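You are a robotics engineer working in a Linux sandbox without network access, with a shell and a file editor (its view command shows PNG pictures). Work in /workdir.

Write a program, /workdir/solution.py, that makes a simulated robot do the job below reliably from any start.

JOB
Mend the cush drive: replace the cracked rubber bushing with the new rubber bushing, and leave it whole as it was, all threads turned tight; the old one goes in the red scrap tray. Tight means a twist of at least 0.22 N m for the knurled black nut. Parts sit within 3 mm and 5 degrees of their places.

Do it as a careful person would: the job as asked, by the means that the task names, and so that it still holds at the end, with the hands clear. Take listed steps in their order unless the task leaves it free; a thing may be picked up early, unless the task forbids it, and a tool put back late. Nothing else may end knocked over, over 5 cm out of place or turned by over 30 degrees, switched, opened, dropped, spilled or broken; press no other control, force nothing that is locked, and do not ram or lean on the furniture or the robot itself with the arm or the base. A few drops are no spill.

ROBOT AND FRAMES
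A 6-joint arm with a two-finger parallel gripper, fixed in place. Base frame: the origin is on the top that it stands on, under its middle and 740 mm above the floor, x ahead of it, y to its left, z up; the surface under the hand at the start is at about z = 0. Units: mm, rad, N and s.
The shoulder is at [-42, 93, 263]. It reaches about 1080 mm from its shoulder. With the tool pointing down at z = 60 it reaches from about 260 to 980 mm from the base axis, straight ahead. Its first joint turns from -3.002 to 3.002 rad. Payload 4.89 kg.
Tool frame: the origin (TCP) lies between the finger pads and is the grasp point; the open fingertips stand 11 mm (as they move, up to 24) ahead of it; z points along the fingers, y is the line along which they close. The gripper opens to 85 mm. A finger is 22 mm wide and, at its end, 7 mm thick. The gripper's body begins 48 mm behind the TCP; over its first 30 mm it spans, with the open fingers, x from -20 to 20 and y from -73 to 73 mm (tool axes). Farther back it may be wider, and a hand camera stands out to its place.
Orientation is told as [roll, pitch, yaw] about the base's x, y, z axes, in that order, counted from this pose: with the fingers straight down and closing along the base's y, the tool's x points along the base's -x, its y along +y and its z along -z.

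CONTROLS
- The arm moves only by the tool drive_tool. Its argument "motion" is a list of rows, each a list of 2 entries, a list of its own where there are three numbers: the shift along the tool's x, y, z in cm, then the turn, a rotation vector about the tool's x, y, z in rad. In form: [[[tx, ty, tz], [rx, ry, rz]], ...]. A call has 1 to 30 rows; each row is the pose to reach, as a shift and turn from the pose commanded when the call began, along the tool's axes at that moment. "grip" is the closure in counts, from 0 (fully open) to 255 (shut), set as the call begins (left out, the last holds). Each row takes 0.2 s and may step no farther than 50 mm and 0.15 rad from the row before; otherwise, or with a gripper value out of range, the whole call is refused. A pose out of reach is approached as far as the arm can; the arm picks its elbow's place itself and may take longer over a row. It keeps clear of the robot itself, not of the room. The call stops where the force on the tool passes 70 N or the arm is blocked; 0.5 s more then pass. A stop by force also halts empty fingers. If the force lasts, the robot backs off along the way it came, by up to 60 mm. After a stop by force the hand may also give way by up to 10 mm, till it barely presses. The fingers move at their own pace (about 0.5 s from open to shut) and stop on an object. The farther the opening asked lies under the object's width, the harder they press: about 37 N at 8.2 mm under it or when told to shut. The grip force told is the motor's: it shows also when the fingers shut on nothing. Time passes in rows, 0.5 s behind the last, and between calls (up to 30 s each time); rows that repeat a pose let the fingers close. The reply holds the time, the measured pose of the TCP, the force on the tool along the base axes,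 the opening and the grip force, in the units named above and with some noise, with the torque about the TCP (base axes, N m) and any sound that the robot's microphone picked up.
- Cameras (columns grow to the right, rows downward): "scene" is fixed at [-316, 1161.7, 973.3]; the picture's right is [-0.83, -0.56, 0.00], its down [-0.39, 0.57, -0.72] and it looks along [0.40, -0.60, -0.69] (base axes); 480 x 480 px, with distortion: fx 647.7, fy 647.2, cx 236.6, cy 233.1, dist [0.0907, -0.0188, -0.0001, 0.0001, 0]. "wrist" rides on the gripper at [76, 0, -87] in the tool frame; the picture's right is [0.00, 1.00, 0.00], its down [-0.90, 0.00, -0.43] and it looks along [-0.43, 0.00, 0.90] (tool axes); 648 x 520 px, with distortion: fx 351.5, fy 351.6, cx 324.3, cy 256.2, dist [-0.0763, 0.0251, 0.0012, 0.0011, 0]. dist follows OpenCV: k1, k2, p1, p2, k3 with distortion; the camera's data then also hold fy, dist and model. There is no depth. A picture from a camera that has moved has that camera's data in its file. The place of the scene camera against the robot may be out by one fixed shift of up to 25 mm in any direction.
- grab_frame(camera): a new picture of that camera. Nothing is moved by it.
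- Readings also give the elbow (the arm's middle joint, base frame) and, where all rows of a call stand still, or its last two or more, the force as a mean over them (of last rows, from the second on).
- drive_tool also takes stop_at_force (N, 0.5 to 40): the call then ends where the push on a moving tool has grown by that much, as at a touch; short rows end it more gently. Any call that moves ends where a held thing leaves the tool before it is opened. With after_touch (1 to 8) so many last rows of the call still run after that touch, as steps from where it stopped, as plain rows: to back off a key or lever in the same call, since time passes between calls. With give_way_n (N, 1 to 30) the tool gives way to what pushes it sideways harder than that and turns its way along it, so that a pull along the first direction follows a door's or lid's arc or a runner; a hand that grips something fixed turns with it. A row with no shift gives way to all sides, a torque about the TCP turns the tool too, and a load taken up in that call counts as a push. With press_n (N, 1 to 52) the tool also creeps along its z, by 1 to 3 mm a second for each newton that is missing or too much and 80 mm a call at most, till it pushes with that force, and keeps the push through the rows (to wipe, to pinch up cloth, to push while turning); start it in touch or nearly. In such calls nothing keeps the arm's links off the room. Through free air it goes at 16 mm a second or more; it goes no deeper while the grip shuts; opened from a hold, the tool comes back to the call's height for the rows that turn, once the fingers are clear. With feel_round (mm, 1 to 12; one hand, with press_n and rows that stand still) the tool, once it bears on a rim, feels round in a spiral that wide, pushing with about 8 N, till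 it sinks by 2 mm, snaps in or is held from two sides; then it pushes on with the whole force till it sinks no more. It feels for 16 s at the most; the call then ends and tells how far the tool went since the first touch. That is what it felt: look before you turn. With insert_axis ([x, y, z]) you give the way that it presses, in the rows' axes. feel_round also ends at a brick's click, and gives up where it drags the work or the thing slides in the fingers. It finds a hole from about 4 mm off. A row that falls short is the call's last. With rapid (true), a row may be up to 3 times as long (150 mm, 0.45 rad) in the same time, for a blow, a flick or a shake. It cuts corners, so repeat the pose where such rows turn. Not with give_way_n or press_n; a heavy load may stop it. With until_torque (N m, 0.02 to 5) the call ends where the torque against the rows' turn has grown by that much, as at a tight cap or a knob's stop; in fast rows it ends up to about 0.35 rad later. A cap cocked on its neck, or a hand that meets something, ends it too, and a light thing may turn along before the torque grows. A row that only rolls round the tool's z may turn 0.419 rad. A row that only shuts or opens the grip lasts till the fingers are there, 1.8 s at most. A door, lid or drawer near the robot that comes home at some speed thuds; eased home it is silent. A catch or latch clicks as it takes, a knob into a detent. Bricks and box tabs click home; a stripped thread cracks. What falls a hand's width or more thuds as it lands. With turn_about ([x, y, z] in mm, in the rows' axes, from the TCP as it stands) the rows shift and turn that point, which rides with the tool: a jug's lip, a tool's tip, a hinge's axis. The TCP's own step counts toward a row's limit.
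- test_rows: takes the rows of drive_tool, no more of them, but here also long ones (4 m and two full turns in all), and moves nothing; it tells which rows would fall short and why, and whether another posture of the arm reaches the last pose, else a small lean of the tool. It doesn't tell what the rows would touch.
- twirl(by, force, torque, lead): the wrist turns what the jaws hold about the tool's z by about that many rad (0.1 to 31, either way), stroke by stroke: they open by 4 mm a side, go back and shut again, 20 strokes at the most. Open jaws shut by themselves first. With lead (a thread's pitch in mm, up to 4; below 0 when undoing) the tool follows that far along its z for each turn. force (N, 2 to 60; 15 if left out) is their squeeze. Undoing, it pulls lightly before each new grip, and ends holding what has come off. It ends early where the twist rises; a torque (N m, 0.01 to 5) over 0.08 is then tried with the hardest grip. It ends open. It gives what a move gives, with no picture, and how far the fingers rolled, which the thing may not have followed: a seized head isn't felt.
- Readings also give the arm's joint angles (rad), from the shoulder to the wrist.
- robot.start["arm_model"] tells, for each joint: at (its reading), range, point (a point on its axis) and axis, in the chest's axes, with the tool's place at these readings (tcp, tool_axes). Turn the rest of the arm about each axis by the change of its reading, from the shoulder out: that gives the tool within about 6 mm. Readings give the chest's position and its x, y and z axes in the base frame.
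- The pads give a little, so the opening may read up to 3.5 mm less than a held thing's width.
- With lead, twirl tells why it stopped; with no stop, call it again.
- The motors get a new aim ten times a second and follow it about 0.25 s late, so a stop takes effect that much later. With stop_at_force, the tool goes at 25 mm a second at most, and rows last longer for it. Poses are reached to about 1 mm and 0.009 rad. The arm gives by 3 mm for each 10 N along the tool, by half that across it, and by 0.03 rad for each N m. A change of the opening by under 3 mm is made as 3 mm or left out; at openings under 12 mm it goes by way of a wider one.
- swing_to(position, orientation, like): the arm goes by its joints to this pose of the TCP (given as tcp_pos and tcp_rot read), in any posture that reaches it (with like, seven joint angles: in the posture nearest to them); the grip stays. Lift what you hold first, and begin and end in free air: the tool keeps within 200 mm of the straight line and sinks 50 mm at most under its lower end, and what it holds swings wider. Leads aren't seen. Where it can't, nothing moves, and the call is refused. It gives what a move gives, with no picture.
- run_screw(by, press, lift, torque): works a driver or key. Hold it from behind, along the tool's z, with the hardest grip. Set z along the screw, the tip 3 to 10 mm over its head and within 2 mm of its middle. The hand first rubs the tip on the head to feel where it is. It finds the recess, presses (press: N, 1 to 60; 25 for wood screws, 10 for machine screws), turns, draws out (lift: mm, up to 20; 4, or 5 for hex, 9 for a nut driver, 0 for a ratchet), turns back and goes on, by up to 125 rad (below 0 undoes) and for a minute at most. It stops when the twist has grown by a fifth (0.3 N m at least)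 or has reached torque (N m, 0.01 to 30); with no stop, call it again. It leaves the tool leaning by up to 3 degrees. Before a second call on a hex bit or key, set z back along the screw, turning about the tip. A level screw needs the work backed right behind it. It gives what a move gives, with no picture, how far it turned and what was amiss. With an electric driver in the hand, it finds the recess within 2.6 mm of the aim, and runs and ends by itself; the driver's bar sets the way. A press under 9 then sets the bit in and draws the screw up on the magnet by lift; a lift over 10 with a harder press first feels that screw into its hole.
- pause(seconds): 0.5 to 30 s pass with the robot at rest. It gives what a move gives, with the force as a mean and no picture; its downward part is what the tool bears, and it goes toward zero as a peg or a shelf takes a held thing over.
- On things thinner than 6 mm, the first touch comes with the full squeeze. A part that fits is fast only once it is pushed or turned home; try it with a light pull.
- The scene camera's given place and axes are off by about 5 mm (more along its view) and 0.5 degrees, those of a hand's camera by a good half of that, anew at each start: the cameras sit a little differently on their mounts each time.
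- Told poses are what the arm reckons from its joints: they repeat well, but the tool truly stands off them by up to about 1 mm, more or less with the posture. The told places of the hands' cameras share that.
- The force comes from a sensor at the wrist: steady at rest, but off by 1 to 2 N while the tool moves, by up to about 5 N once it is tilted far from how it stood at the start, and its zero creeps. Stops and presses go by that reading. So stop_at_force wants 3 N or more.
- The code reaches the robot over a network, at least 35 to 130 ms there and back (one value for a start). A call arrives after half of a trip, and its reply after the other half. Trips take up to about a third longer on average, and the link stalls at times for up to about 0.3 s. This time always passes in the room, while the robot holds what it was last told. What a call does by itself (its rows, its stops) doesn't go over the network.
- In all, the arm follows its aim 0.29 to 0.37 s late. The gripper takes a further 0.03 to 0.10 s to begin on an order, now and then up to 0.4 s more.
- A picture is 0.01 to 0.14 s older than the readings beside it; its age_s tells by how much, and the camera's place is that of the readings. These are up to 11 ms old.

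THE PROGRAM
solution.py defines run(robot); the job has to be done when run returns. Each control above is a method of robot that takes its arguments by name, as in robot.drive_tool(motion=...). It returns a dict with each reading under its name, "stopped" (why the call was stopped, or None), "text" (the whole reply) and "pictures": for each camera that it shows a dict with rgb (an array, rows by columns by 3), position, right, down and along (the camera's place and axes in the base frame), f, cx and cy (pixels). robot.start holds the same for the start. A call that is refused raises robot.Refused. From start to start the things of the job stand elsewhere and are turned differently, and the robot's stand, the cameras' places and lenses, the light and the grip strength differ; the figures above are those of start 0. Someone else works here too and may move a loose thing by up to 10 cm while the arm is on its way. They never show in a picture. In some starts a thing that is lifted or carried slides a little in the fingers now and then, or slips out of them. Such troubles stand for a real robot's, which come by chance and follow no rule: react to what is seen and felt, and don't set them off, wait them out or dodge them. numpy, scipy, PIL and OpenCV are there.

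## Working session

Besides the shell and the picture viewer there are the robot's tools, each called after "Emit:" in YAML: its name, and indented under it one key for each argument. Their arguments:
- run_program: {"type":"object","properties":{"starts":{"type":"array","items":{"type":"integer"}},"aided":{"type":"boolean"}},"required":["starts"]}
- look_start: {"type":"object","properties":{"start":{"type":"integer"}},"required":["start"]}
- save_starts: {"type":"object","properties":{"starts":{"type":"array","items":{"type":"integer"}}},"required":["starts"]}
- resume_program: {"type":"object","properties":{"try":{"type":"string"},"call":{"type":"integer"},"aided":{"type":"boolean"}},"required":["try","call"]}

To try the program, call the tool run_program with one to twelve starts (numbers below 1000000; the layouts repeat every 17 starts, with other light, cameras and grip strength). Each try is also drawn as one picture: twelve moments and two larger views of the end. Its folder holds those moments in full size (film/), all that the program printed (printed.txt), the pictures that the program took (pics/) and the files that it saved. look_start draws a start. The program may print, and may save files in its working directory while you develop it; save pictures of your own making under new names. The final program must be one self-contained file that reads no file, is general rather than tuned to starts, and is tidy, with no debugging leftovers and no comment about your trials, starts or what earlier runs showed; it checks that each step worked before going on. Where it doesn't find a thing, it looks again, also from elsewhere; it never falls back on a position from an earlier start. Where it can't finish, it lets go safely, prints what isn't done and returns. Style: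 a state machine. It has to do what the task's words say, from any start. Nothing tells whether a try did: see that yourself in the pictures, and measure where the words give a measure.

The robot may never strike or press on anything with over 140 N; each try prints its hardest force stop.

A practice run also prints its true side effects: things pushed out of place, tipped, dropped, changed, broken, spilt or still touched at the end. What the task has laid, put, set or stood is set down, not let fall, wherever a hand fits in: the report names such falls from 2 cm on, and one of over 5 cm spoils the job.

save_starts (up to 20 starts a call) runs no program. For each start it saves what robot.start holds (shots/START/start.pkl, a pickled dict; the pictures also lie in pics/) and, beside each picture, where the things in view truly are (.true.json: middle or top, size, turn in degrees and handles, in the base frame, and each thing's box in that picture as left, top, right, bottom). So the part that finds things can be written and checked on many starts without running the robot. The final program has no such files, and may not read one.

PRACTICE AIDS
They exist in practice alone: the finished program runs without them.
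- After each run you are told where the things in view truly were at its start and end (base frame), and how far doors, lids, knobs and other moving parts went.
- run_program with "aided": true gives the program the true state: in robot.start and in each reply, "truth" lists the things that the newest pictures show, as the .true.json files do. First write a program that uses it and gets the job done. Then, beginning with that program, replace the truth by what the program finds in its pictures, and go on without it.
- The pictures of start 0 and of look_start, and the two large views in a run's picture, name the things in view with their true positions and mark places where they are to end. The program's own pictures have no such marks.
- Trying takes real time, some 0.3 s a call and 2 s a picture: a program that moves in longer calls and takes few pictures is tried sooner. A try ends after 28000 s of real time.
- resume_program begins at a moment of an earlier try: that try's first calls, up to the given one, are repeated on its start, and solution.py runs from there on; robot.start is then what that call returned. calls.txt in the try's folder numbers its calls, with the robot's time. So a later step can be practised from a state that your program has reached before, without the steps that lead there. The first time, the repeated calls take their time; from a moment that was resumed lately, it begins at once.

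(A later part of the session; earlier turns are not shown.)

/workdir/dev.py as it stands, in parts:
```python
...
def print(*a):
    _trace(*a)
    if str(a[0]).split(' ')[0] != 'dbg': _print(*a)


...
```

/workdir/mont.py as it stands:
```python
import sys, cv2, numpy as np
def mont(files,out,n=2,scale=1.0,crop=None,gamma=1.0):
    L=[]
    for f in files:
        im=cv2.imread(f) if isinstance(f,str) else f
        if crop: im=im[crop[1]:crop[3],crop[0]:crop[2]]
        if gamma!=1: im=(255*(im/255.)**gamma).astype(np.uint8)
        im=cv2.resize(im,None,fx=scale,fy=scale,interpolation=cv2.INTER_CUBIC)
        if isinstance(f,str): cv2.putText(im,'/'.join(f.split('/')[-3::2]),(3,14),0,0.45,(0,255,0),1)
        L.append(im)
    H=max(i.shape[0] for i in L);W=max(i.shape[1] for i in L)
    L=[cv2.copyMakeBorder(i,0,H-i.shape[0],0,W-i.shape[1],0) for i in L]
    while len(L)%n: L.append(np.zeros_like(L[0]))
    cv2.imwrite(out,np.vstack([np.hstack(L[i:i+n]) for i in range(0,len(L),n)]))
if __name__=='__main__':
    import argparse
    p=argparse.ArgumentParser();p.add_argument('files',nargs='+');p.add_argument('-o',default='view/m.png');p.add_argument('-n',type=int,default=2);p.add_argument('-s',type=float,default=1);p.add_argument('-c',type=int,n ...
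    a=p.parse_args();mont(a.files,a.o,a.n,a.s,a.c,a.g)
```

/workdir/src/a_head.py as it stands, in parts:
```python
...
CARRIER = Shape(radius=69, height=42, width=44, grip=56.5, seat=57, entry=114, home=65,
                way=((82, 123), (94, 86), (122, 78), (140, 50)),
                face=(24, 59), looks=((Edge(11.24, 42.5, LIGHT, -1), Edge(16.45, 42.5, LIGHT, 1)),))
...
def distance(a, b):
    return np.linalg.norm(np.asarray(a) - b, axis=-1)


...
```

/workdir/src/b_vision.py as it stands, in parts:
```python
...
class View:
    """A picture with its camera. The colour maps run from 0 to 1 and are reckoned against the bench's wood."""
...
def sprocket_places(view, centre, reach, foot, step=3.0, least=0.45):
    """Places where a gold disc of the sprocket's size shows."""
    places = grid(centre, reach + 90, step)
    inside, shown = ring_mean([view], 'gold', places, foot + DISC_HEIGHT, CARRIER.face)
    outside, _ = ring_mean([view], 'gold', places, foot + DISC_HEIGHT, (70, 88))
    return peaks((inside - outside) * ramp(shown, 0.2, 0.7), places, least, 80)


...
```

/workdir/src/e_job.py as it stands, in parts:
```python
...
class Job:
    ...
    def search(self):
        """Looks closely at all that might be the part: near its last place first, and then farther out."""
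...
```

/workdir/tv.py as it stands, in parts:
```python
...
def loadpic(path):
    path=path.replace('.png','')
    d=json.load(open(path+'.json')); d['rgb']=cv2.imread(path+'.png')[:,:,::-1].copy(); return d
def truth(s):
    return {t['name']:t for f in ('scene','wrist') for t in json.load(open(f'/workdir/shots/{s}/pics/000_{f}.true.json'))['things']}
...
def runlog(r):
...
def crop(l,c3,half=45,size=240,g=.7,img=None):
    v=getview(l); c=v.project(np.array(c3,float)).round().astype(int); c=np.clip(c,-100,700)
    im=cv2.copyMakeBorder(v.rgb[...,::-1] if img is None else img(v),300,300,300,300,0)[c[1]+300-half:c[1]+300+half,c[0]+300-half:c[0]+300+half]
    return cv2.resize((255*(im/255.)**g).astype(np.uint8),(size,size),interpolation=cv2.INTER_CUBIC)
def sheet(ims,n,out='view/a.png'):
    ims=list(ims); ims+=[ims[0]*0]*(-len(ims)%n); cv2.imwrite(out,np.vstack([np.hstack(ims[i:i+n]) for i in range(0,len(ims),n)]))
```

Emit:
save_starts:
  starts: [140,141,142,143,144,145,146,147,148,149,150,151,152,153,154,155,156,157,158,159]

```text
shots/140: start.pkl, pics/000_scene.true.json, pics/000_wrist.true.json
shots/141: start.pkl, pics/000_scene.true.json, pics/000_wrist.true.json
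shots/142: start.pkl, pics/000_scene.true.json, pics/000_wrist.true.json
shots/143: start.pkl, pics/000_scene.true.json, pics/000_wrist.true.json
shots/144: start.pkl, pics/000_scene.true.json, pics/000_wrist.true.json
shots/145: start.pkl, pics/000_scene.true.json, pics/000_wrist.true.json
shots/146: start.pkl, pics/000_scene.true.json, pics/000_wrist.true.json
shots/147: start.pkl, pics/000_scene.true.json, pics/000_wrist.true.json
shots/148: start.pkl, pics/000_scene.true.json, pics/000_wrist.true.json
shots/149: start.pkl, pics/000_scene.true.json, pics/000_wrist.true.json
shots/150: start.pkl, pics/000_scene.true.json, pics/000_wrist.true.json
shots/151: start.pkl, pics/000_scene.true.json, pics/000_wrist.true.json
shots/152: start.pkl, pics/000_scene.true.json, pics/000_wrist.true.json
shots/153: start.pkl, pics/000_scene.true.json, pics/000_wrist.true.json
shots/154: start.pkl, pics/000_scene.true.json, pics/000_wrist.true.json
shots/155: start.pkl, pics/000_scene.true.json, pics/000_wrist.true.json
shots/156: start.pkl, pics/000_scene.true.json, pics/000_wrist.true.json
shots/157: start.pkl, pics/000_scene.true.json, pics/000_wrist.true.json
shots/158: start.pkl, pics/000_scene.true.json, pics/000_wrist.true.json
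shots/159: start.pkl, pics/000_scene.true.json, pics/000_wrist.true.json
```

Emit:
save_starts:
  starts: [160,161,162,163,164,165,166,167,168,169,170,171,172,173,174,175,176,177,178,179]

```text
shots/160: start.pkl, pics/000_scene.true.json, pics/000_wrist.true.json
shots/161: start.pkl, pics/000_scene.true.json, pics/000_wrist.true.json
shots/162: start.pkl, pics/000_scene.true.json, pics/000_wrist.true.json
shots/163: start.pkl, pics/000_scene.true.json, pics/000_wrist.true.json
shots/164: start.pkl, pics/000_scene.true.json, pics/000_wrist.true.json
shots/165: start.pkl, pics/000_scene.true.json, pics/000_wrist.true.json
shots/166: start.pkl, pics/000_scene.true.json, pics/000_wrist.true.json
shots/167: start.pkl, pics/000_scene.true.json, pics/000_wrist.true.json
shots/168: start.pkl, pics/000_scene.true.json, pics/000_wrist.true.json
shots/169: start.pkl, pics/000_scene.true.json, pics/000_wrist.true.json
shots/170: start.pkl, pics/000_scene.true.json, pics/000_wrist.true.json
shots/171: start.pkl, pics/000_scene.true.json, pics/000_wrist.true.json
shots/172: start.pkl, pics/000_scene.true.json, pics/000_wrist.true.json
shots/173: start.pkl, pics/000_scene.true.json, pics/000_wrist.true.json
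shots/174: start.pkl, pics/000_scene.true.json, pics/000_wrist.true.json
shots/175: start.pkl, pics/000_scene.true.json, pics/000_wrist.true.json
shots/176: start.pkl, pics/000_scene.true.json, pics/000_wrist.true.json
shots/177: start.pkl, pics/000_scene.true.json, pics/000_wrist.true.json
shots/178: start.pkl, pics/000_scene.true.json, pics/000_wrist.true.json
shots/179: start.pkl, pics/000_scene.true.json, pics/000_wrist.true.json
```

Emit:
save_starts:
  starts: [180,181,182,183,184,185,186,187,188,189,190,191,192,193,194,195,196,197,198,199]

```text
shots/180: start.pkl, pics/000_scene.true.json, pics/000_wrist.true.json
shots/181: start.pkl, pics/000_scene.true.json, pics/000_wrist.true.json
shots/182: start.pkl, pics/000_scene.true.json, pics/000_wrist.true.json
shots/183: start.pkl, pics/000_scene.true.json, pics/000_wrist.true.json
shots/184: start.pkl, pics/000_scene.true.json, pics/000_wrist.true.json
shots/185: start.pkl, pics/000_scene.true.json, pics/000_wrist.true.json
shots/186: start.pkl, pics/000_scene.true.json, pics/000_wrist.true.json
shots/187: start.pkl, pics/000_scene.true.json, pics/000_wrist.true.json
shots/188: start.pkl, pics/000_scene.true.json, pics/000_wrist.true.json
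shots/189: start.pkl, pics/000_scene.true.json, pics/000_wrist.true.json
shots/190: start.pkl, pics/000_scene.true.json, pics/000_wrist.true.json
shots/191: start.pkl, pics/000_scene.true.json, pics/000_wrist.true.json
shots/192: start.pkl, pics/000_scene.true.json, pics/000_wrist.true.json
shots/193: start.pkl, pics/000_scene.true.json, pics/000_wrist.true.json
shots/194: start.pkl, pics/000_scene.true.json, pics/000_wrist.true.json
shots/195: start.pkl, pics/000_scene.true.json, pics/000_wrist.true.json
shots/196: start.pkl, pics/000_scene.true.json, pics/000_wrist.true.json
shots/197: start.pkl, pics/000_scene.true.json, pics/000_wrist.true.json
shots/198: start.pkl, pics/000_scene.true.json, pics/000_wrist.true.json
shots/199: start.pkl, pics/000_scene.true.json, pics/000_wrist.true.json
```

```bash
cd /workdir; cat > /tmp/m2.py <<'E'
import sys; sys.path.insert(0,'/workdir')
from tv import *
R={}
for s in sorted(int(d) for d in os.listdir('shots')):
    if not os.path.exists(f'shots/{s}/pics/000_wrist.png'): continue
    w=View(loadpic(f'shots/{s}/pics/000_wrist.png')); sc=View(loadpic(f'shots/{s}/pics/000_scene.png'))
    w.last_row=300; c=w.wood_colour; g=w.rgb[...,1].astype(np.float32)
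    fing=w.rgb[480:515,250:400].astype(np.float32)
    grain=np.median(abs(fing-cv2.GaussianBlur(fing,(0,0),1.5)))
    gg=g[290:400]; e=lambda im: np.percentile(np.hypot(cv2.Sobel(im,-1,1,0),cv2.Sobel(im,-1,0,1)),99.3)
    sharp=e(gg)/e(cv2.GaussianBlur(gg,(0,0),1.5))
    T=truth(s); ax=np.array(T['gold sprocket carrier']['centre'][:2])
    P=sprocket_places(sc,(0,0),900,CARRIER.seat,5); d=[round(float(distance(p,ax))) for p in P]
    R[s]=(c[1],np.log(c[0]/c[1]),np.log(c[1]/c[2]),grain,sharp,fing.mean(),min(d+[999]),len(d))
names='bright r/g g/b grain sharp finger scene_err n'.split()
for k,n in enumerate(names):
    v=sorted((round(float(r[k]),2),s) for s,r in R.items()); print(n,v[:5],'med',v[len(v)//2][0],v[-5:])
E
python3 /tmp/m2.py
```

```text
bright [(74.92, 159), (76.14, 194), (79.51, 18), (80.34, 195), (81.98, 41)] med 110.88 [(147.76, 144), (147.78, 33), (148.19, 197), (150.58, 34), (176.4, 30)]
r/g [(0.16, 46), (0.18, 146), (0.19, 7), (0.19, 29), (0.19, 170)] med 0.27 [(0.33, 14), (0.33, 180), (0.34, 10), (0.34, 35), (0.41, 186)]
g/b [(0.27, 7), (0.27, 46), (0.28, 116), (0.28, 182), (0.29, 20)] med 0.38 [(0.45, 124), (0.45, 154), (0.46, 22), (0.46, 137), (0.49, 186)]
grain [(0.4, 26), (0.4, 164), (0.48, 16), (0.51, 123), (0.51, 144)] med 1.09 [(2.99, 19), (3.44, 148), (4.4, 186), (5.77, 172), (10.62, 34)]
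sharp [(1.43, 184), (1.44, 109), (1.49, 5), (1.49, 147), (1.5, 102)] med 1.85 [(2.38, 107), (2.43, 188), (2.45, 116), (2.45, 149), (2.52, 190)]
finger [(10.12, 159), (16.92, 197), (17.21, 44), (17.25, 29), (17.37, 123)] med 58.69 [(162.52, 191), (168.45, 163), (179.8, 34), (181.99, 172), (190.41, 145)]
scene_err [(0.0, 107), (3.0, 55), (3.0, 116), (3.0, 138), (4.0, 160)] med 17.0 [(31.0, 105), (31.0, 148), (32.0, 5), (32.0, 33), (45.0, 128)]
n [(1.0, 1), (1.0, 2), (1.0, 3), (1.0, 5), (1.0, 8)] med 1.0 [(4.0, 182), (4.0, 185), (4.0, 187), (4.0, 191), (4.0, 197)]
```

Emit:
run_program:
  starts: [159,194,197,146,186,116,184,109,190,128,148,137]
  aided: true

```text
start 159: the program ran to its end; ended at 665 s after 422 calls; force stops 0; side effects: none; picture: runs/052_start159/film.png
truly, at the start (base frame, mm): new rubber bushing middle [311.0, -394.0, 16.0], turned -98.0 degrees; black rubber bushing middle [414.0, -392.0, 61.0], turned 135.0 degrees; black rubber bushing middle [456.0, -434.0, 61.0], turned 135.0 degrees; gold sprocket carrier middle [456.0, -392.0, 78.0], turned 135.0 degrees; axle collar middle [456.0, -392.0, 108.0], turned 135.0 degrees; knurled black nut middle [456.0, -392.0, 124.0], turned 135.0 degrees; cracked rubber bushing middle [456.0, -350.0, 61.0], turned 135.0 degrees; red scrap tray inside top [318.0, -233.0, 4.0], turned 135.0 degrees; leaflet middle [240.0, -617.0, 133.0], turned 133.0 degrees
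truly, at the end (base frame, mm): new rubber bushing middle [456.0, -350.0, 61.0], turned 156.0 degrees; gold sprocket carrier middle [456.0, -392.0, 78.0], turned 136.0 degrees; axle collar middle [456.0, -392.0, 108.0], turned 141.0 degrees; knurled black nut middle [456.0, -392.0, 124.0], turned -62.0 degrees; cracked rubber bushing middle [316.0, -234.0, 20.0], turned 135.0 degrees; red scrap tray inside top [318.0, -233.0, 4.0], turned 135.0 degrees; red scrap tray middle [318.0, -233.0, 15.0], turned 135.0 degrees; leaflet middle [240.0, -617.0, 133.0], turned 133.0 degrees; blue brake shoes box middle [760.0, -399.0, 16.0], turned 137.0 degrees
PARK (sprocket carrier): the part slipped out of the fingers
PICK_UP (sprocket carrier): it has been moved
FIT (collar): the part slipped out of the fingers
The cush drive is mended.

start 194: the program ran to its end; ended at 547 s after 333 calls; force stops 0; side effects: none; picture: runs/052_start194/film.png
truly, at the start (base frame, mm): new rubber bushing middle [525.0, -417.0, 16.0], turned -74.0 degrees; black rubber bushing middle [421.0, -399.0, 61.0], turned 135.0 degrees; gold sprocket carrier middle [421.0, -357.0, 78.0], turned 135.0 degrees; axle collar middle [421.0, -357.0, 108.0], turned 135.0 degrees; knurled black nut middle [421.0, -357.0, 124.0], turned 135.0 degrees; cracked rubber bushing middle [421.0, -315.0, 61.0], turned 135.0 degrees; red scrap tray inside top [283.0, -198.0, 4.0], turned 135.0 degrees; leaflet middle [247.0, -491.0, 133.0], turned 136.0 degrees
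truly, at the end (base frame, mm): new rubber bushing middle [421.0, -315.0, 61.0], turned 45.0 degrees; gold sprocket carrier middle [421.0, -357.0, 78.0], turned 135.0 degrees; axle collar middle [421.0, -357.0, 108.0], turned 151.0 degrees; knurled black nut middle [421.0, -357.0, 124.0], turned -118.0 degrees; cracked rubber bushing middle [280.0, -198.0, 20.0], turned 135.0 degrees; red scrap tray inside top [283.0, -198.0, 4.0], turned 135.0 degrees; leaflet middle [247.0, -491.0, 133.0], turned 136.0 degrees; red scrap tray middle [283.0, -198.0, 15.0], turned 135.0 degrees; blue brake shoes box middle [725.0, -364.0, 16.0], turned 137.0 degrees
The cush drive is mended.

start 197: the program ran to its end; ended at 626 s after 405 calls; force stops 0; side effects: none; picture: runs/052_start197/film.png
truly, at the start (base frame, mm): new rubber bushing middle [893.0, -121.0, 16.0], turned -179.0 degrees; black rubber bushing middle [630.0, -25.0, 61.0], turned 180.0 degrees; gold sprocket carrier middle [600.0, -55.0, 78.0], turned 180.0 degrees; axle collar middle [600.0, -55.0, 108.0], turned 180.0 degrees; knurled black nut middle [600.0, -55.0, 124.0], turned 180.0 degrees; cracked rubber bushing middle [570.0, -25.0, 61.0], turned 180.0 degrees; red scrap tray inside top [390.0, -40.0, 4.0], turned 180.0 degrees; red scrap tray middle [390.0, -40.0, 15.0], turned 180.0 degrees; small yellow marked gear middle [360.0, 175.0, 9.0], turned 174.0 degrees
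truly, at the end (base frame, mm): black rubber bushing middle [630.0, -25.0, 61.0], turned 180.0 degrees; gold sprocket carrier middle [600.0, -55.0, 78.0], turned -180.0 degrees; axle collar middle [600.0, -56.0, 108.0], turned -157.0 degrees; knurled black nut middle [600.0, -55.0, 124.0], turned -27.0 degrees; cracked rubber bushing middle [389.0, -42.0, 20.0], turned 180.0 degrees; red scrap tray inside top [390.0, -40.0, 4.0], turned 180.0 degrees; leaflet middle [660.0, -318.0, 133.0], turned 174.0 degrees; red scrap tray middle [390.0, -40.0, 15.0], turned 180.0 degrees; blue brake shoes box middle [820.0, 155.0, 16.0], turned -178.0 degrees
PICK_UP (sprocket carrier): it has been moved
FIT (collar): the part slipped out of the fingers
The cush drive is mended.

start 146: the program ran to its end; ended at 541 s after 332 calls; force stops 0; side effects: none; picture: runs/052_start146/film.png
truly, at the start (base frame, mm): new rubber bushing middle [893.0, -121.0, 16.0], turned -179.0 degrees; black rubber bushing middle [630.0, -85.0, 61.0], turned 180.0 degrees; black rubber bushing middle [630.0, -25.0, 61.0], turned 180.0 degrees; gold sprocket carrier middle [600.0, -55.0, 78.0], turned 180.0 degrees; axle collar middle [600.0, -55.0, 108.0], turned 180.0 degrees; knurled black nut middle [600.0, -55.0, 124.0], turned 180.0 degrees; red scrap tray inside top [390.0, -40.0, 4.0], turned 180.0 degrees; blue brake shoes box middle [820.0, 155.0, 16.0], turned -178.0 degrees
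truly, at the end (base frame, mm): black rubber bushing middle [630.0, -85.0, 61.0], turned 180.0 degrees; black rubber bushing middle [630.0, -25.0, 61.0], turned 180.0 degrees; gold sprocket carrier middle [600.0, -55.0, 78.0], turned -180.0 degrees; axle collar middle [600.0, -55.0, 108.0], turned 179.0 degrees; knurled black nut middle [600.0, -55.0, 124.0], turned -27.0 degrees; cracked rubber bushing middle [390.0, -40.0, 20.0], turned 180.0 degrees; red scrap tray inside top [390.0, -40.0, 4.0], turned 180.0 degrees; leaflet middle [660.0, -318.0, 133.0], turned 174.0 degrees; red scrap tray middle [390.0, -40.0, 15.0], turned 180.0 degrees; blue brake shoes box middle [820.0, 155.0, 16.0], turned -178.0 degrees
The cush drive is mended.

start 186: the program ran to its end; ended at 592 s after 364 calls; force stops 0; side effects: none; picture: runs/052_start186/film.png
truly, at the start (base frame, mm): new rubber bushing middle [207.0, 775.0, 16.0], turned -93.0 degrees; black rubber bushing middle [235.0, 580.0, 61.0], turned -90.0 degrees; black rubber bushing middle [175.0, 580.0, 61.0], turned -90.0 degrees; gold sprocket carrier middle [205.0, 550.0, 78.0], turned -90.0 degrees; axle collar middle [205.0, 550.0, 108.0], turned -90.0 degrees; knurled black nut middle [205.0, 550.0, 124.0], turned -90.0 degrees; red scrap tray inside top [190.0, 340.0, 4.0], turned -90.0 degrees; leaflet middle [423.0, 497.0, 133.0], turned -90.0 degrees; red scrap tray middle [190.0, 340.0, 15.0], turned -90.0 degrees; blue brake shoes box middle [-5.0, 770.0, 16.0], turned -88.0 degrees
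truly, at the end (base frame, mm): black rubber bushing middle [235.0, 580.0, 61.0], turned -90.0 degrees; black rubber bushing middle [175.0, 580.0, 61.0], turned -90.0 degrees; gold sprocket carrier middle [205.0, 550.0, 78.0], turned -90.0 degrees; axle collar middle [205.0, 550.0, 108.0], turned -44.0 degrees; knurled black nut middle [205.0, 550.0, 124.0], turned 51.0 degrees; cracked rubber bushing middle [191.0, 340.0, 20.0], turned -90.0 degrees; red scrap tray inside top [190.0, 340.0, 4.0], turned -90.0 degrees; leaflet middle [423.0, 497.0, 133.0], turned -90.0 degrees; red scrap tray middle [190.0, 340.0, 15.0], turned -90.0 degrees; blue brake shoes box middle [-5.0, 770.0, 16.0], turned -88.0 degrees
FIT (new bushing): the part slipped out of the fingers
The cush drive is mended.

start 116: the program ran to its end; ended at 544 s after 354 calls; force stops 0; side effects: none; picture: runs/052_start116/film.png
truly, at the start (base frame, mm): new rubber bushing middle [348.0, 360.0, 16.0], turned 40.0 degrees; black rubber bushing middle [399.0, 491.0, 61.0], turned -135.0 degrees; black rubber bushing middle [357.0, 533.0, 61.0], turned -135.0 degrees; gold sprocket carrier middle [357.0, 491.0, 78.0], turned -135.0 degrees; axle collar middle [357.0, 491.0, 108.0], turned -135.0 degrees; knurled black nut middle [357.0, 491.0, 124.0], turned -135.0 degrees; cracked rubber bushing middle [315.0, 491.0, 61.0], turned -135.0 degrees; red scrap tray inside top [198.0, 354.0, 4.0], turned -135.0 degrees; small yellow marked gear middle [25.0, 484.0, 9.0], turned -140.0 degrees
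truly, at the end (base frame, mm): black rubber bushing middle [399.0, 492.0, 61.0], turned -135.0 degrees; black rubber bushing middle [357.0, 533.0, 61.0], turned -135.0 degrees; gold sprocket carrier middle [357.0, 492.0, 78.0], turned -135.0 degrees; axle collar middle [357.0, 492.0, 108.0], turned -136.0 degrees; knurled black nut middle [357.0, 491.0, 124.0], turned 7.0 degrees; cracked rubber bushing middle [197.0, 353.0, 20.0], turned -136.0 degrees; red scrap tray inside top [198.0, 354.0, 4.0], turned -135.0 degrees; leaflet middle [488.0, 238.0, 133.0], turned -144.0 degrees; red scrap tray middle [198.0, 354.0, 15.0], turned -135.0 degrees; blue brake shoes box middle [364.0, 795.0, 16.0], turned -133.0 degrees
PICK_UP (nut): it has been moved
The cush drive is mended.

start 184: the program ran to its end; ended at 700 s after 461 calls; force stops 0; side effects: none; picture: runs/052_start184/film.png
truly, at the start (base frame, mm): new rubber bushing middle [348.0, 360.0, 16.0], turned 40.0 degrees; black rubber bushing middle [357.0, 533.0, 61.0], turned -135.0 degrees; gold sprocket carrier middle [357.0, 491.0, 78.0], turned -135.0 degrees; axle collar middle [357.0, 491.0, 108.0], turned -135.0 degrees; knurled black nut middle [357.0, 491.0, 124.0], turned -135.0 degrees; red scrap tray inside top [198.0, 354.0, 4.0], turned -135.0 degrees; red scrap tray middle [198.0, 354.0, 15.0], turned -135.0 degrees; leaflet middle [488.0, 238.0, 133.0], turned -144.0 degrees; blue brake shoes box middle [364.0, 795.0, 16.0], turned -133.0 degrees; small yellow marked gear middle [25.0, 484.0, 9.0], turned -140.0 degrees
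truly, at the end (base frame, mm): black rubber bushing middle [357.0, 533.0, 61.0], turned -135.0 degrees; gold sprocket carrier middle [357.0, 492.0, 78.0], turned -134.0 degrees; axle collar middle [357.0, 491.0, 108.0], turned -138.0 degrees; knurled black nut middle [357.0, 491.0, 124.0], turned 36.0 degrees; cracked rubber bushing middle [229.0, 386.0, 20.0], turned -135.0 degrees; red scrap tray inside top [198.0, 354.0, 4.0], turned -135.0 degrees; leaflet middle [488.0, 238.0, 133.0], turned -144.0 degrees; red scrap tray middle [198.0, 354.0, 15.0], turned -135.0 degrees; blue brake shoes box middle [364.0, 795.0, 16.0], turned -133.0 degrees
SCRAP (cracked bushing): the part slipped out of the fingers
FIT (sprocket carrier): the part slipped out of the fingers
PICK_UP (collar): it has been moved
The cush drive is mended.

start 109: the program ran to its end; ended at 532 s after 331 calls; force stops 0; side effects: none; picture: runs/052_start109/film.png
truly, at the start (base frame, mm): new rubber bushing middle [525.0, -417.0, 16.0], turned -74.0 degrees; black rubber bushing middle [463.0, -357.0, 61.0], turned 135.0 degrees; gold sprocket carrier middle [421.0, -357.0, 78.0], turned 135.0 degrees; axle collar middle [421.0, -357.0, 108.0], turned 135.0 degrees; knurled black nut middle [421.0, -357.0, 124.0], turned 135.0 degrees; red scrap tray inside top [283.0, -198.0, 4.0], turned 135.0 degrees; blue brake shoes box middle [725.0, -364.0, 16.0], turned 137.0 degrees
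truly, at the end (base frame, mm): black rubber bushing middle [463.0, -357.0, 61.0], turned 135.0 degrees; gold sprocket carrier middle [421.0, -357.0, 78.0], turned 135.0 degrees; axle collar middle [421.0, -357.0, 108.0], turned 150.0 degrees; knurled black nut middle [421.0, -357.0, 124.0], turned -89.0 degrees; cracked rubber bushing middle [283.0, -198.0, 20.0], turned 135.0 degrees; red scrap tray inside top [283.0, -198.0, 4.0], turned 135.0 degrees; leaflet middle [247.0, -491.0, 133.0], turned 136.0 degrees; red scrap tray middle [283.0, -198.0, 15.0], turned 135.0 degrees; blue brake shoes box middle [725.0, -364.0, 16.0], turned 137.0 degrees
The cush drive is mended.

start 190: the program ran to its end; ended at 540 s after 339 calls; force stops 0; side effects: none; picture: runs/052_start190/film.png
truly, at the start (base frame, mm): new rubber bushing middle [398.0, -404.0, 16.0], turned 25.0 degrees; black rubber bushing middle [534.0, -273.0, 61.0], turned -45.0 degrees; black rubber bushing middle [492.0, -315.0, 61.0], turned -45.0 degrees; gold sprocket carrier middle [534.0, -315.0, 78.0], turned -45.0 degrees; axle collar middle [534.0, -315.0, 108.0], turned -45.0 degrees; knurled black nut middle [534.0, -315.0, 124.0], turned -45.0 degrees; red scrap tray inside top [672.0, -474.0, 4.0], turned -45.0 degrees; leaflet middle [699.0, -61.0, 133.0], turned -61.0 degrees; blue brake shoes box middle [230.0, -308.0, 16.0], turned -43.0 degrees; red scrap tray middle [672.0, -474.0, 15.0], turned -45.0 degrees
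truly, at the end (base frame, mm): black rubber bushing middle [534.0, -273.0, 61.0], turned -45.0 degrees; black rubber bushing middle [492.0, -315.0, 61.0], turned -45.0 degrees; gold sprocket carrier middle [534.0, -315.0, 78.0], turned -45.0 degrees; axle collar middle [534.0, -315.0, 108.0], turned -60.0 degrees; knurled black nut middle [534.0, -315.0, 124.0], turned 63.0 degrees; cracked rubber bushing middle [672.0, -475.0, 20.0], turned -45.0 degrees; red scrap tray inside top [672.0, -474.0, 4.0], turned -45.0 degrees; red scrap tray middle [672.0, -474.0, 15.0], turned -45.0 degrees; leaflet middle [699.0, -61.0, 133.0], turned -61.0 degrees; blue brake shoes box middle [230.0, -308.0, 16.0], turned -43.0 degrees
The cush drive is mended.

start 128: the program ran to its end; ended at 543 s after 343 calls; force stops 0; side effects: none; picture: runs/052_start128/film.png
truly, at the start (base frame, mm): new rubber bushing middle [561.0, -194.0, 16.0], turned 79.0 degrees; black rubber bushing middle [534.0, -273.0, 61.0], turned -45.0 degrees; black rubber bushing middle [492.0, -315.0, 61.0], turned -45.0 degrees; gold sprocket carrier middle [534.0, -315.0, 78.0], turned -45.0 degrees; axle collar middle [534.0, -315.0, 108.0], turned -45.0 degrees; knurled black nut middle [534.0, -315.0, 124.0], turned -45.0 degrees; red scrap tray inside top [672.0, -474.0, 4.0], turned -45.0 degrees; leaflet middle [812.0, -148.0, 133.0], turned -62.0 degrees
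truly, at the end (base frame, mm): black rubber bushing middle [534.0, -273.0, 61.0], turned -45.0 degrees; black rubber bushing middle [492.0, -315.0, 61.0], turned -45.0 degrees; gold sprocket carrier middle [534.0, -315.0, 78.0], turned -45.0 degrees; axle collar middle [534.0, -314.0, 108.0], turned -60.0 degrees; knurled black nut middle [534.0, -315.0, 124.0], turned 48.0 degrees; cracked rubber bushing middle [672.0, -474.0, 20.0], turned -45.0 degrees; red scrap tray inside top [672.0, -474.0, 4.0], turned -45.0 degrees; red scrap tray middle [672.0, -474.0, 15.0], turned -45.0 degrees; leaflet middle [812.0, -148.0, 133.0], turned -62.0 degrees; blue brake shoes box middle [230.0, -308.0, 16.0], turned -43.0 degrees
The cush drive is mended.

start 148: the program ran to its end; ended at 559 s after 337 calls; force stops 0; side effects: none; picture: runs/052_start148/film.png
truly, at the start (base frame, mm): new rubber bushing middle [645.0, -273.0, 16.0], turned 76.0 degrees; black rubber bushing middle [449.0, -357.0, 61.0], turned 135.0 degrees; black rubber bushing middle [491.0, -399.0, 61.0], turned 135.0 degrees; black rubber bushing middle [533.0, -357.0, 61.0], turned 135.0 degrees; gold sprocket carrier middle [491.0, -357.0, 78.0], turned 135.0 degrees; axle collar middle [491.0, -357.0, 108.0], turned 135.0 degrees; knurled black nut middle [491.0, -357.0, 124.0], turned 135.0 degrees; red scrap tray inside top [354.0, -198.0, 4.0], turned 135.0 degrees; leaflet middle [312.0, -566.0, 133.0], turned 118.0 degrees; red scrap tray middle [354.0, -198.0, 15.0], turned 135.0 degrees
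truly, at the end (base frame, mm): black rubber bushing middle [491.0, -399.0, 61.0], turned 135.0 degrees; black rubber bushing middle [533.0, -357.0, 61.0], turned 135.0 degrees; gold sprocket carrier middle [492.0, -357.0, 78.0], turned 135.0 degrees; axle collar middle [492.0, -357.0, 108.0], turned 135.0 degrees; knurled black nut middle [491.0, -357.0, 124.0], turned -111.0 degrees; cracked rubber bushing middle [353.0, -200.0, 20.0], turned 135.0 degrees; red scrap tray inside top [354.0, -198.0, 4.0], turned 135.0 degrees; leaflet middle [312.0, -566.0, 133.0], turned 118.0 degrees; red scrap tray middle [354.0, -198.0, 15.0], turned 135.0 degrees; blue brake shoes box middle [795.0, -364.0, 16.0], turned 137.0 degrees
The cush drive is mended.

start 137: the program ran to its end; ended at 543 s after 357 calls; force stops 0; side effects: none; picture: runs/052_start137/film.png
truly, at the start (base frame, mm): new rubber bushing middle [671.0, -338.0, 16.0], turned 127.0 degrees; black rubber bushing middle [576.0, -315.0, 61.0], turned -45.0 degrees; gold sprocket carrier middle [534.0, -315.0, 78.0], turned -45.0 degrees; axle collar middle [534.0, -315.0, 108.0], turned -45.0 degrees; knurled black nut middle [534.0, -315.0, 124.0], turned -45.0 degrees; cracked rubber bushing middle [534.0, -357.0, 61.0], turned -45.0 degrees; red scrap tray inside top [672.0, -474.0, 4.0], turned -45.0 degrees; leaflet middle [737.0, -140.0, 133.0], turned -43.0 degrees
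truly, at the end (base frame, mm): new rubber bushing middle [534.0, -357.0, 61.0], turned 11.0 degrees; black rubber bushing middle [576.0, -315.0, 61.0], turned -45.0 degrees; gold sprocket carrier middle [534.0, -315.0, 78.0], turned -45.0 degrees; axle collar middle [534.0, -314.0, 108.0], turned -60.0 degrees; knurled black nut middle [534.0, -315.0, 124.0], turned 108.0 degrees; cracked rubber bushing middle [672.0, -474.0, 20.0], turned -45.0 degrees; red scrap tray inside top [672.0, -474.0, 4.0], turned -45.0 degrees; leaflet middle [737.0, -140.0, 133.0], turned -43.0 degrees; red scrap tray middle [672.0, -474.0, 15.0], turned -45.0 degrees; blue brake shoes box middle [230.0, -308.0, 16.0], turned -43.0 degrees
PICK_UP (sprocket carrier): it has been moved
The cush drive is mended.
```

```bash
cd /workdir; cat /tmp/a10.py; python3 /tmp/a10.py 052; python3 /tmp/a10.py 046; python3 /tmp/m1.py 052 | cut -c1-190
```

```text
import glob,sys,re
AB={'REVIEW':'r','PICK_UP':'P','TAKE_ASLANT':'A','TIP_OVER':'T','FISH_OUT':'F','PARK':'k','SEARCH':'S','TAKE_OUT':'O','RECOVER':'!','FIT':'','UNSCREW':'U','GIVE_UP':'G','TAKE_LEANING':'L'}
for d in sorted(sum([glob.glob(f'runs/{p}*') for p in sys.argv[1:]],[])):
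    out=d[5:]+': '
    for l in open(d+'/trace.txt'):
        if l.startswith('dbg EXP'):
            m=re.match(r'dbg EXP (\w+) side (\d+) r (\d+) (.*)',l)
            out+=' | '+((m[1][0]+' '+m[4].replace('.0','').replace(' ','')+' ') if m else 'GONE')
        elif l.startswith('== '): out+=AB.get(l.split()[1],'')
    print(out)
052_start109: UkrOkrOkrSOrPrPrPrPr
052_start116: UkrOkrOkrSOrPrPrPrP!rPr
052_start128: UkrOkrOkrSOrPrPrPrPr
052_start137: UkrOkrOkrSOrPrP!rSPrPrPr
052_start146: UkrOkrOkrSOrPrPrPrPr
052_start148: UkrOkrOkrSOrPrPrPrPr
052_start159: UkrOkrOk!rSLkrSOrPrP!rSPrP!rPrPr
052_start184: UkrOkrOkrSO!rPFkrPrP!rSLkrSPrP!rPrPr
052_start186: UkrOkrOkrSOrP!rPrPrPrPr
052_start190: UkrOkrOkrSOrPrPrPrPr
052_start194: UkrOkrOkrSOrPrPrPrPr
052_start197: UkrOkrOkrSOrPrP!rSPrP!rPrPr
046_start69: UkrOkrOk!rSOrPrPrPrPr
046_start73: UkrOkrOkrSOrP!rPrPrPrPr
046_start75: UkrOkrOkrSOrP!rPrPrPrPr
046_start76: UkrOkrOkrSOrPrPrPrPr
046_start77: UkrOkrOkrSOrPrPrPrPr
046_start78: UkrOkrOkrSOrPrP!rSPrP!rPrPr
046_start79: UkrOkrOkrSOrPrPrPrPr
046_start80: UkrOkrOkrSO!rFrP!rPrPrPrPr
('calib miss',) 12 low [0.08, 0.11, 0.11, 0.12] 052_start186 med 0.14 high [0.18, 0.19, 0.2, 0.29] 052_start184
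('calib n',) 12 low [21, 21, 21, 21] 052_start109 med 21 high [22, 22, 22, 23] 052_start184
('cracked margin',) 12 low [0.31, 0.32, 0.32, 0.35] 052_start186 med 0.37 high [0.38, 0.39, 0.39, 0.4] 052_start116
('hover', 'collar') 15 low [0.0, 0.62, 0.74, 0.76] 052_start184 med 0.81 high [0.9, 0.93, 0.94, 0.98] 052_start184
('hover', 'new bushing') 13 low [0.92, 1.0, 1.0, 1.0] 052_start194 med 1.0 high [1.0, 1.0, 1.0, 1.0] 052_start197
('hover', 'nut') 13 low [0.0, 0.56, 0.65, 0.7] 052_start116 med 0.76 high [0.82, 0.82, 0.91, 0.92] 052_start186
('hover', 'sprocket carrier') 16 low [0.08, 0.11, 0.16, 1.0] 052_start137 med 1.0 high [1.0, 1.0, 1.0, 1.0] 052_start197
('light', 'collar') 30 low [-0.2, -0.2, -0.04, 0.02] 052_start184 med 0.63 high [0.81, 0.83, 0.95, 0.97] 052_start186
('light', 'new bushing') 16 low [-1.0, -0.91, -0.9, -0.88] 052_start190 med -0.77 high [-0.71, -0.61, -0.58, -0.55] 052_start159
('light', 'nut') 26 low [-0.98, -0.98, -0.92, -0.91] 052_start137 med -0.65 high [-0.52, -0.51, -0.48, -0.44] 052_start159
('seat dz', 'collar') 12 low [-0.5, 0.5, 0.5, 0.5] 052_start186 med 0.5 high [1.0, 1.0, 1.0, 1.5] 052_start197
('seat dz', 'new bushing') 12 low [-1.0, -1.0, -0.5, 0.0] 052_start186 med 0.0 high [0.0, 0.5, 0.5, 0.5] 052_start159
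('seat dz', 'nut') 12 low [0.0, 0.0, 0.0, 0.0] 052_start116 med 0.5 high [0.5, 0.5, 0.5, 0.5] 052_start197
('seat dz', 'sprocket carrier') 12 low [-1.0, -0.5, 0.0, 0.0] 052_start190 med 0.5 high [1.0, 1.0, 1.0, 1.0] 052_start197
('seat', 'collar', False) 15 low [0.26, 0.27, 0.27, 0.27] 052_start197 med 0.28 high [0.3, 0.3, 0.3, 0.33] 052_start109
('seat', 'collar', True) 12 low [0.75, 0.78, 0.78, 0.79] 052_start146 med 0.84 high [0.85, 0.85, 0.86, 0.89] 052_start128
('seat', 'cracked bushing', False) 12 low [0.15, 0.16, 0.16, 0.18] 052_start116 med 0.19 high [0.19, 0.21, 0.22, 0.25] 052_start128
('seat', 'new bushing', False) 2 low [0.16, 0.19] 052_start186 med 0.19 high [0.16, 0.19] 052_start184
('seat', 'new bushing', True) 12 low [0.9, 0.9, 0.9, 0.94] 052_start109 med 0.95 high [0.99, 0.99, 0.99, 1.0] 052_start190
('seat', 'nut', False) 13 low [0.26, 0.27, 0.27, 0.27] 052_start116 med 0.29 high [0.3, 0.31, 0.32, 0.33] 052_start184
('seat', 'nut', True) 12 low [0.88, 0.88, 0.9, 0.9] 052_start109 med 0.91 high [0.92, 0.93, 0.93, 0.94] 052_start116
('seat', 'sprocket carrier', False) 18 low [0.08, 0.09, 0.09, 0.11] 052_start194 med 0.13 high [0.14, 0.15, 0.15, 0.15] 052_start186
('seat', 'sprocket carrier', True) 12 low [0.77, 0.77, 0.79, 0.8] 052_start109 med 0.81 high [0.82, 0.82, 0.82, 0.83] 052_start128
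('share', 'collar') 30 low [0.83, 0.85, 0.89, 0.9] 052_start148 med 0.98 high [1.0, 1.0, 1.0, 1.0] 052_start190
('share', 'new bushing') 16 low [0.65, 0.88, 0.96, 1.0] 052_start184 med 1.0 high [1.0, 1.0, 1.0, 1.0] 052_start197
('share', 'nut') 26 low [0.71, 0.8, 0.94, 0.94] 052_start109 med 0.99 high [1.0, 1.0, 1.0, 1.0] 052_start194
('stray', 'collar', True) 15 low [0.83, 0.86, 0.9, 0.94] 052_start197 med 1.03 high [1.09, 1.1, 1.11, 1.17] 052_start109
('stray', 'cracked bushing', True) 12 low [0.85, 1.01, 1.02, 1.04] 052_start184 med 1.06 high [1.07, 1.08, 1.08, 1.09] 052_start137
('stray', 'new bushing', True) 2 low [0.97, 1.21] 052_start186 med 1.21 high [0.97, 1.21] 052_start184
('stray', 'nut', True) 13 low [0.99, 1.16, 1.16, 1.17] 052_start116 med 1.2 high [1.21, 1.25, 1.25, 1.25] 052_start190
('warmth', 'collar') 30 low [-0.77, -0.75, -0.68, -0.68] 052_start186 med -0.61 high [-0.57, -0.57, -0.56, -0.56] 052_start197
('warmth', 'new bushing') 16 low [-0.62, -0.62, -0.61, -0.61] 052_start109 med -0.58 high [-0.55, -0.55, -0.55, -0.55] 052_start197
('warmth', 'nut') 26 low [-0.66, -0.65, -0.65, -0.64] 052_start137 med -0.61 high [-0.6, -0.59, -0.59, -0.58] 052_start128
```

```bash
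cd /workdir; cat > /tmp/m3.py <<'E'
import glob,re,sys,json,collections,numpy as np
for d in sorted(sum([glob.glob(f'/workdir/runs/{p}*') for p in sys.argv[1:]],[])):
    st='';peak=0;F=(0,'');snd=[]
    for l in open(d+'/trace.txt'):
        m=re.match(r'== (\w+) (.*) \(after',l)
        if m: st=m.group(1)+' '+m.group(2)
        m=re.search(r' F\[(.*?)\] T(\S+)',l)
        if m:
            f=np.linalg.norm(eval(m.group(1))); F=max(F,(round(f,1),st))
            if st.startswith('TIGHTEN'): peak=max(peak,float(m.group(2)))
            if "['" in l and 'left the tool' not in l: snd.append((st,l[l.index("['"):].strip()[:90]))
    L=[json.loads(l) for l in open(d+'/log.jsonl')]; T={}
    for l in L:
        for t in l['truth']: T[t['name']]=t
    old=next((t for l in L for t in l['truth'] if t['name']=='cracked rubber bushing'),None)
    ok=old and (round(float(np.linalg.norm(np.array(old['centre'])-T['new rubber bushing']['centre'])),1),T['new rubber bushing']['tilt'])
    print(d.split('/')[-1],'twist',peak,'F',F,'new vs old',ok,snd)
E
python3 /tmp/m3.py 044 046 052
```

```text
044_start63 twist 0.52 F (np.float64(9.0), 'FIT new bushing') new vs old (1.0, 0) []
044_start64 twist 0.38 F (np.float64(5.3), 'TAKE_OUT sprocket carrier') new vs old (0.0, 0) []
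044_start65 twist 0.42 F (np.float64(7.3), 'FIT new bushing') new vs old (0.0, 0) []
044_start66 twist 0.41 F (np.float64(5.6), 'TAKE_OUT sprocket carrier') new vs old (0.0, 0) []
044_start67 twist 0.49 F (np.float64(5.7), 'START_THREAD nut') new vs old (0.0, 0) []
044_start68 twist 0.39 F (np.float64(5.3), 'FIT sprocket carrier') new vs old (0.0, 0) []
044_start69 twist 0 F (np.float64(1.8), 'FIND_DRIVE nut') new vs old (145.4, 0) []
044_start70 twist 0.68 F (np.float64(9.0), 'FIT new bushing') new vs old (0.0, 0) []
044_start71 twist 0.45 F (np.float64(10.2), 'FIT new bushing') new vs old (0.0, 0) []
044_start72 twist 0.5 F (np.float64(6.4), 'FIT sprocket carrier') new vs old (0.0, 0) []
044_start73 twist 0.59 F (np.float64(5.5), 'FIT sprocket carrier') new vs old (1.0, 0) []
044_start74 twist 0.48 F (np.float64(5.5), 'START_THREAD nut') new vs old (0.0, 0) []
046_start69 twist 0.45 F (np.float64(6.2), 'FIT new bushing') new vs old (0.0, 0) []
046_start73 twist 0.48 F (np.float64(5.3), 'FIT sprocket carrier') new vs old (0.0, 0) []
046_start75 twist 0.4 F (np.float64(5.8), 'START_THREAD nut') new vs old (0.0, 0) []
046_start76 twist 0.55 F (np.float64(6.6), 'FIT new bushing') new vs old (0.0, 0) []
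046_start77 twist 0.59 F (np.float64(6.5), 'START_THREAD nut') new vs old (0.0, 0) []
046_start78 twist 0.43 F (np.float64(8.9), 'FIT new bushing') new vs old (0.0, 0) []
046_start79 twist 0.49 F (np.float64(7.2), 'START_THREAD nut') new vs old (1.0, 0) []
046_start80 twist 0.38 F (np.float64(6.1), 'FIT sprocket carrier') new vs old (0.0, 0) []
052_start109 twist 0.38 F (np.float64(5.9), 'START_THREAD nut') new vs old (1.0, 0) []
052_start116 twist 0.56 F (np.float64(9.0), 'FIT new bushing') new vs old (0.0, 0) []
052_start128 twist 0.38 F (np.float64(9.8), 'FIT new bushing') new vs old (1.0, 0) []
052_start137 twist 0.49 F (np.float64(8.4), 'FIT new bushing') new vs old (0.0, 0) []
052_start146 twist 0.54 F (np.float64(5.4), 'FIT sprocket carrier') new vs old (1.0, 0) []
052_start148 twist 0.56 F (np.float64(10.3), 'FIT new bushing') new vs old (1.0, 0) []
052_start159 twist 0.41 F (np.float64(5.6), 'TAKE_LEANING sprocket carrier') new vs old (0.0, 0) []
052_start184 twist 0.47 F (np.float64(8.8), 'FIT new bushing') new vs old (0.0, 0) []
052_start186 twist 0.42 F (np.float64(6.4), 'START_THREAD nut') new vs old (0.0, 180) []
052_start190 twist 0.36 F (np.float64(8.4), 'FIT new bushing') new vs old (0.0, 0) []
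052_start194 twist 0.38 F (np.float64(5.8), 'FIT sprocket carrier') new vs old (0.0, 0) []
052_start197 twist 0.41 F (np.float64(5.6), 'START_THREAD nut') new vs old (1.4, 0) []
```

```bash
cd /workdir; cat > /tmp/f5.py <<'E'
import sys; sys.path.insert(0,'/workdir')
from tv import *
L=runlog('052_start186'); ims=[]
for n,l in L.items():
    t=l['T'].get('new rubber bushing')
    if t and l['part']=='new bushing' and (l['state'] in('PICK_UP',) or l['tcp'][2]<220):
        print(n,l['state'],t['centre'],t['tilt'],l['tcp'])
        im=crop(l,t['centre'],60 if l['tcp'][2]<150 else 35,320,.55); cv2.putText(im,f"{n} tilt {t['tilt']}",(5,20),0,.7,(255,255,255),2); ims.append(im)
sheet(ims,4)
E
python3 /tmp/f5.py
```

```text
171 PICK_UP [207.0, 775.0, 16.0] 0 [207.0, 775.1, 116.8]
173 PICK_UP [207.0, 775.0, 16.0] 0 [207.3, 774.7, 62.0]
186 REVIEW [192.0, 692.0, 16.0] 180 [206.1, 551.6, 215.1]
188 REVIEW [192.0, 692.0, 16.0] 180 [206.1, 551.7, 214.9]
190 REVIEW [192.0, 692.0, 16.0] 180 [206.0, 551.8, 214.7]
199 REVIEW [192.0, 692.0, 16.0] 180 [193.1, 694.2, 117.1]
202 PICK_UP [192.0, 692.0, 16.0] 180 [192.1, 692.6, 116.6]
204 PICK_UP [192.0, 692.0, 16.0] 180 [192.1, 693.0, 61.8]
221 REVIEW [175.0, 520.0, 61.0] 180 [205.6, 551.8, 214.8]
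223 REVIEW [175.0, 520.0, 61.0] 180 [205.6, 551.9, 214.9]
225 REVIEW [175.0, 520.0, 61.0] 180 [205.6, 551.8, 214.7]
```

View /workdir/view/a.png

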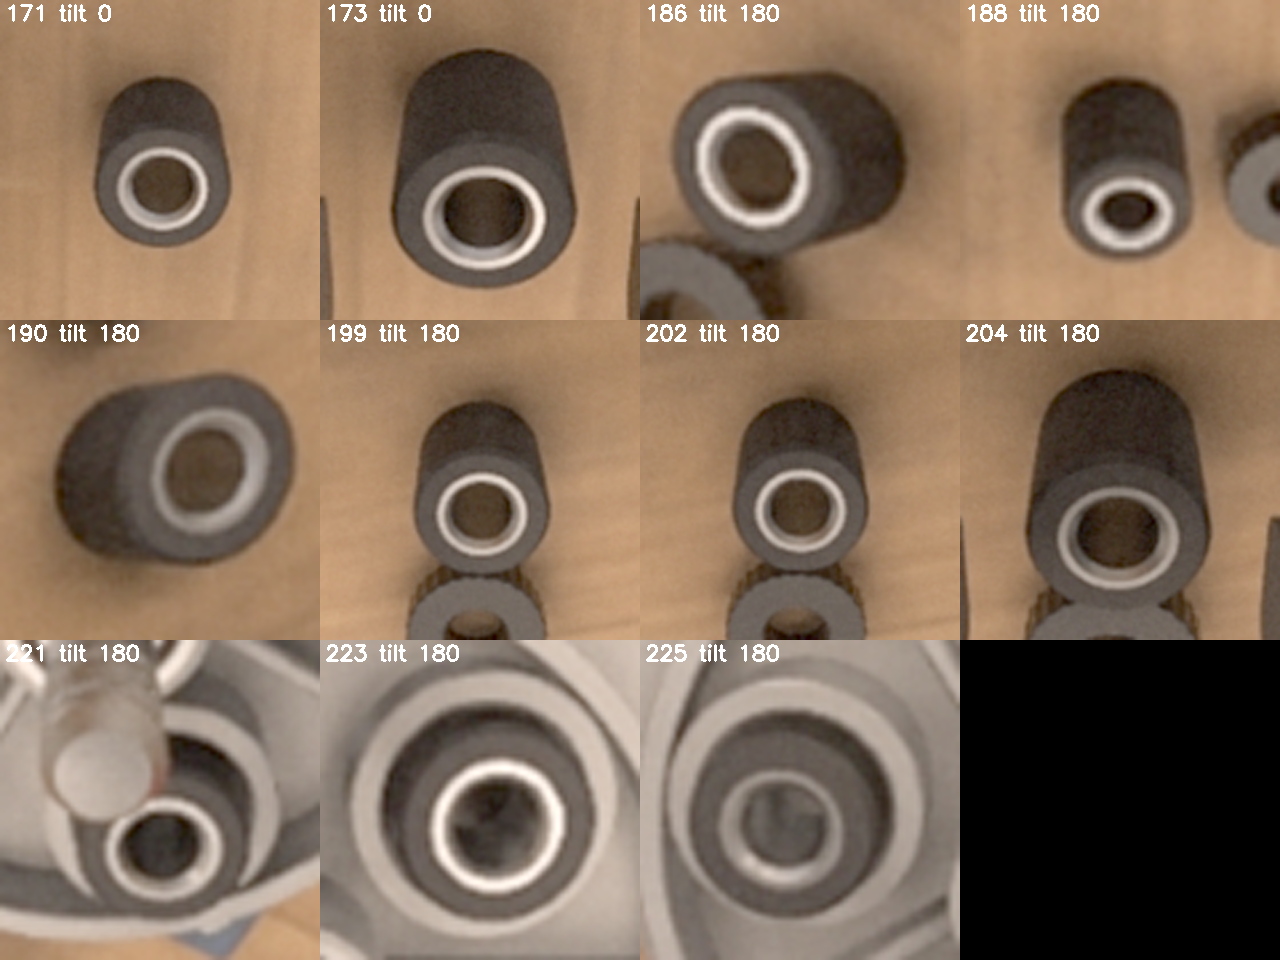

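```bash
cd /workdir; cat > solution.py <<'E'
import numpy as np
from scipy.spatial.transform import Rotation
def axes(r): return Rotation.from_euler('xyz', r).as_matrix() @ np.diag([-1.0, 1.0, -1.0])
def run(robot):
    r = robot.start
    def show(r):
        g = robot.grab_frame(camera='wrist')
        t = [t for t in g['truth'] if 'carrier' in t['name']]
        if t:
            t = t[0]
            print(r['clock'], 'lean', r['tcp_rot'][1], 'w', r['width'], 'rel', ((np.array(t['centre']) - r['tcp_pos']) @ axes(r['tcp_rot'])).round(1), 'tilt', t['tilt'], 'rigid', round(180 - np.degrees(r['tcp_rot'][1] + 0.691)))
        else: print(r['clock'], 'lean', r['tcp_rot'][1], 'w', r['width'], 'unseen')
    show(r)
    for k in range(8):
        r = robot.drive_tool(motion=[[[0, 0, 0], [0, 0.075, 0]], [[0, 0, 0], [0, 0.15, 0]]])
        show(r)
        if r['width'] < 40: break
E
grep -n "^56[0-9]" runs/043_start8/calls.txt | cut -c1-150 | head; head -3 runs/043_start8/calls.txt
```

```text
560:560 851.1 s drive_tool
561:561 852.4 s drive_tool
562:562 856.8 s drive_tool
563:563 858.9 s drive_tool
564:564 863.6 s drive_tool
565:565 864.7 s drive_tool
566:566 867.5 s drive_tool
567:567 868.9 s drive_tool
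568:568 870.0 s drive_tool
569:569 872.9 s drive_tool
1 1.9 s drive_tool
2 1.9 s grab_frame
3 3.2 s drive_tool
```

Emit:
resume_program:
  try: "043_start8"
  call: 565
  aided: true

```text
start 8: the program ran to its end; ended at 871 s after 13 calls; force stops 0; side effects: none; picture: runs/053_start8/film.png
truly, at the start (base frame, mm): new rubber bushing middle [257.0, -360.0, 16.0], turned -82.0 degrees; black rubber bushing middle [463.0, -357.0, 61.0], turned 135.0 degrees; gold sprocket carrier middle [421.0, -357.0, 78.0], turned 135.0 degrees; axle collar middle [421.0, -357.0, 108.0], turned 135.0 degrees; knurled black nut middle [421.0, -357.0, 124.0], turned 135.0 degrees; red scrap tray inside top [283.0, -198.0, 4.0], turned 135.0 degrees; small yellow marked gear middle [414.0, -25.0, 9.0], turned 130.0 degrees
truly, at the end (base frame, mm): black rubber bushing middle [421.0, -399.0, 61.0], turned 135.0 degrees; black rubber bushing middle [462.0, -358.0, 61.0], turned 135.0 degrees; gold sprocket carrier middle [532.0, -89.0, 21.0], turned 59.0 degrees; knurled black nut middle [529.0, -469.0, 7.0], turned -139.0 degrees; red scrap tray inside top [283.0, -198.0, 4.0], turned 135.0 degrees; small yellow marked gear middle [414.0, -25.0, 9.0], turned 130.0 degrees; red scrap tray middle [283.0, -198.0, 15.0], turned 135.0 degrees
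864.7 lean -0.002 w 71.2 rel [ 5.8 -2.4 42.4] tilt 105 rigid 141
865.9 lean 0.152 w 71.2 rel [ 6.  -2.5 42.3] tilt 97 rigid 132
867.1 lean 0.3 w 71.2 rel [ 4.4 -2.4 43.1] tilt 91 rigid 123
868.2 lean 0.45 w 71.2 rel [ 3.4 -2.9 43.2] tilt 84 rigid 115
869.4 lean 0.598 w 71.2 rel [ 1.8 -2.6 43.3] tilt 77 rigid 106
870.6 lean 0.755 w 69.6 rel [-26.8 -11.   25.7] tilt 132 rigid 97
871.3 lean 0.774 w 0.0 rel [-84.2 -29.2 133.5] tilt 180 rigid 96
```

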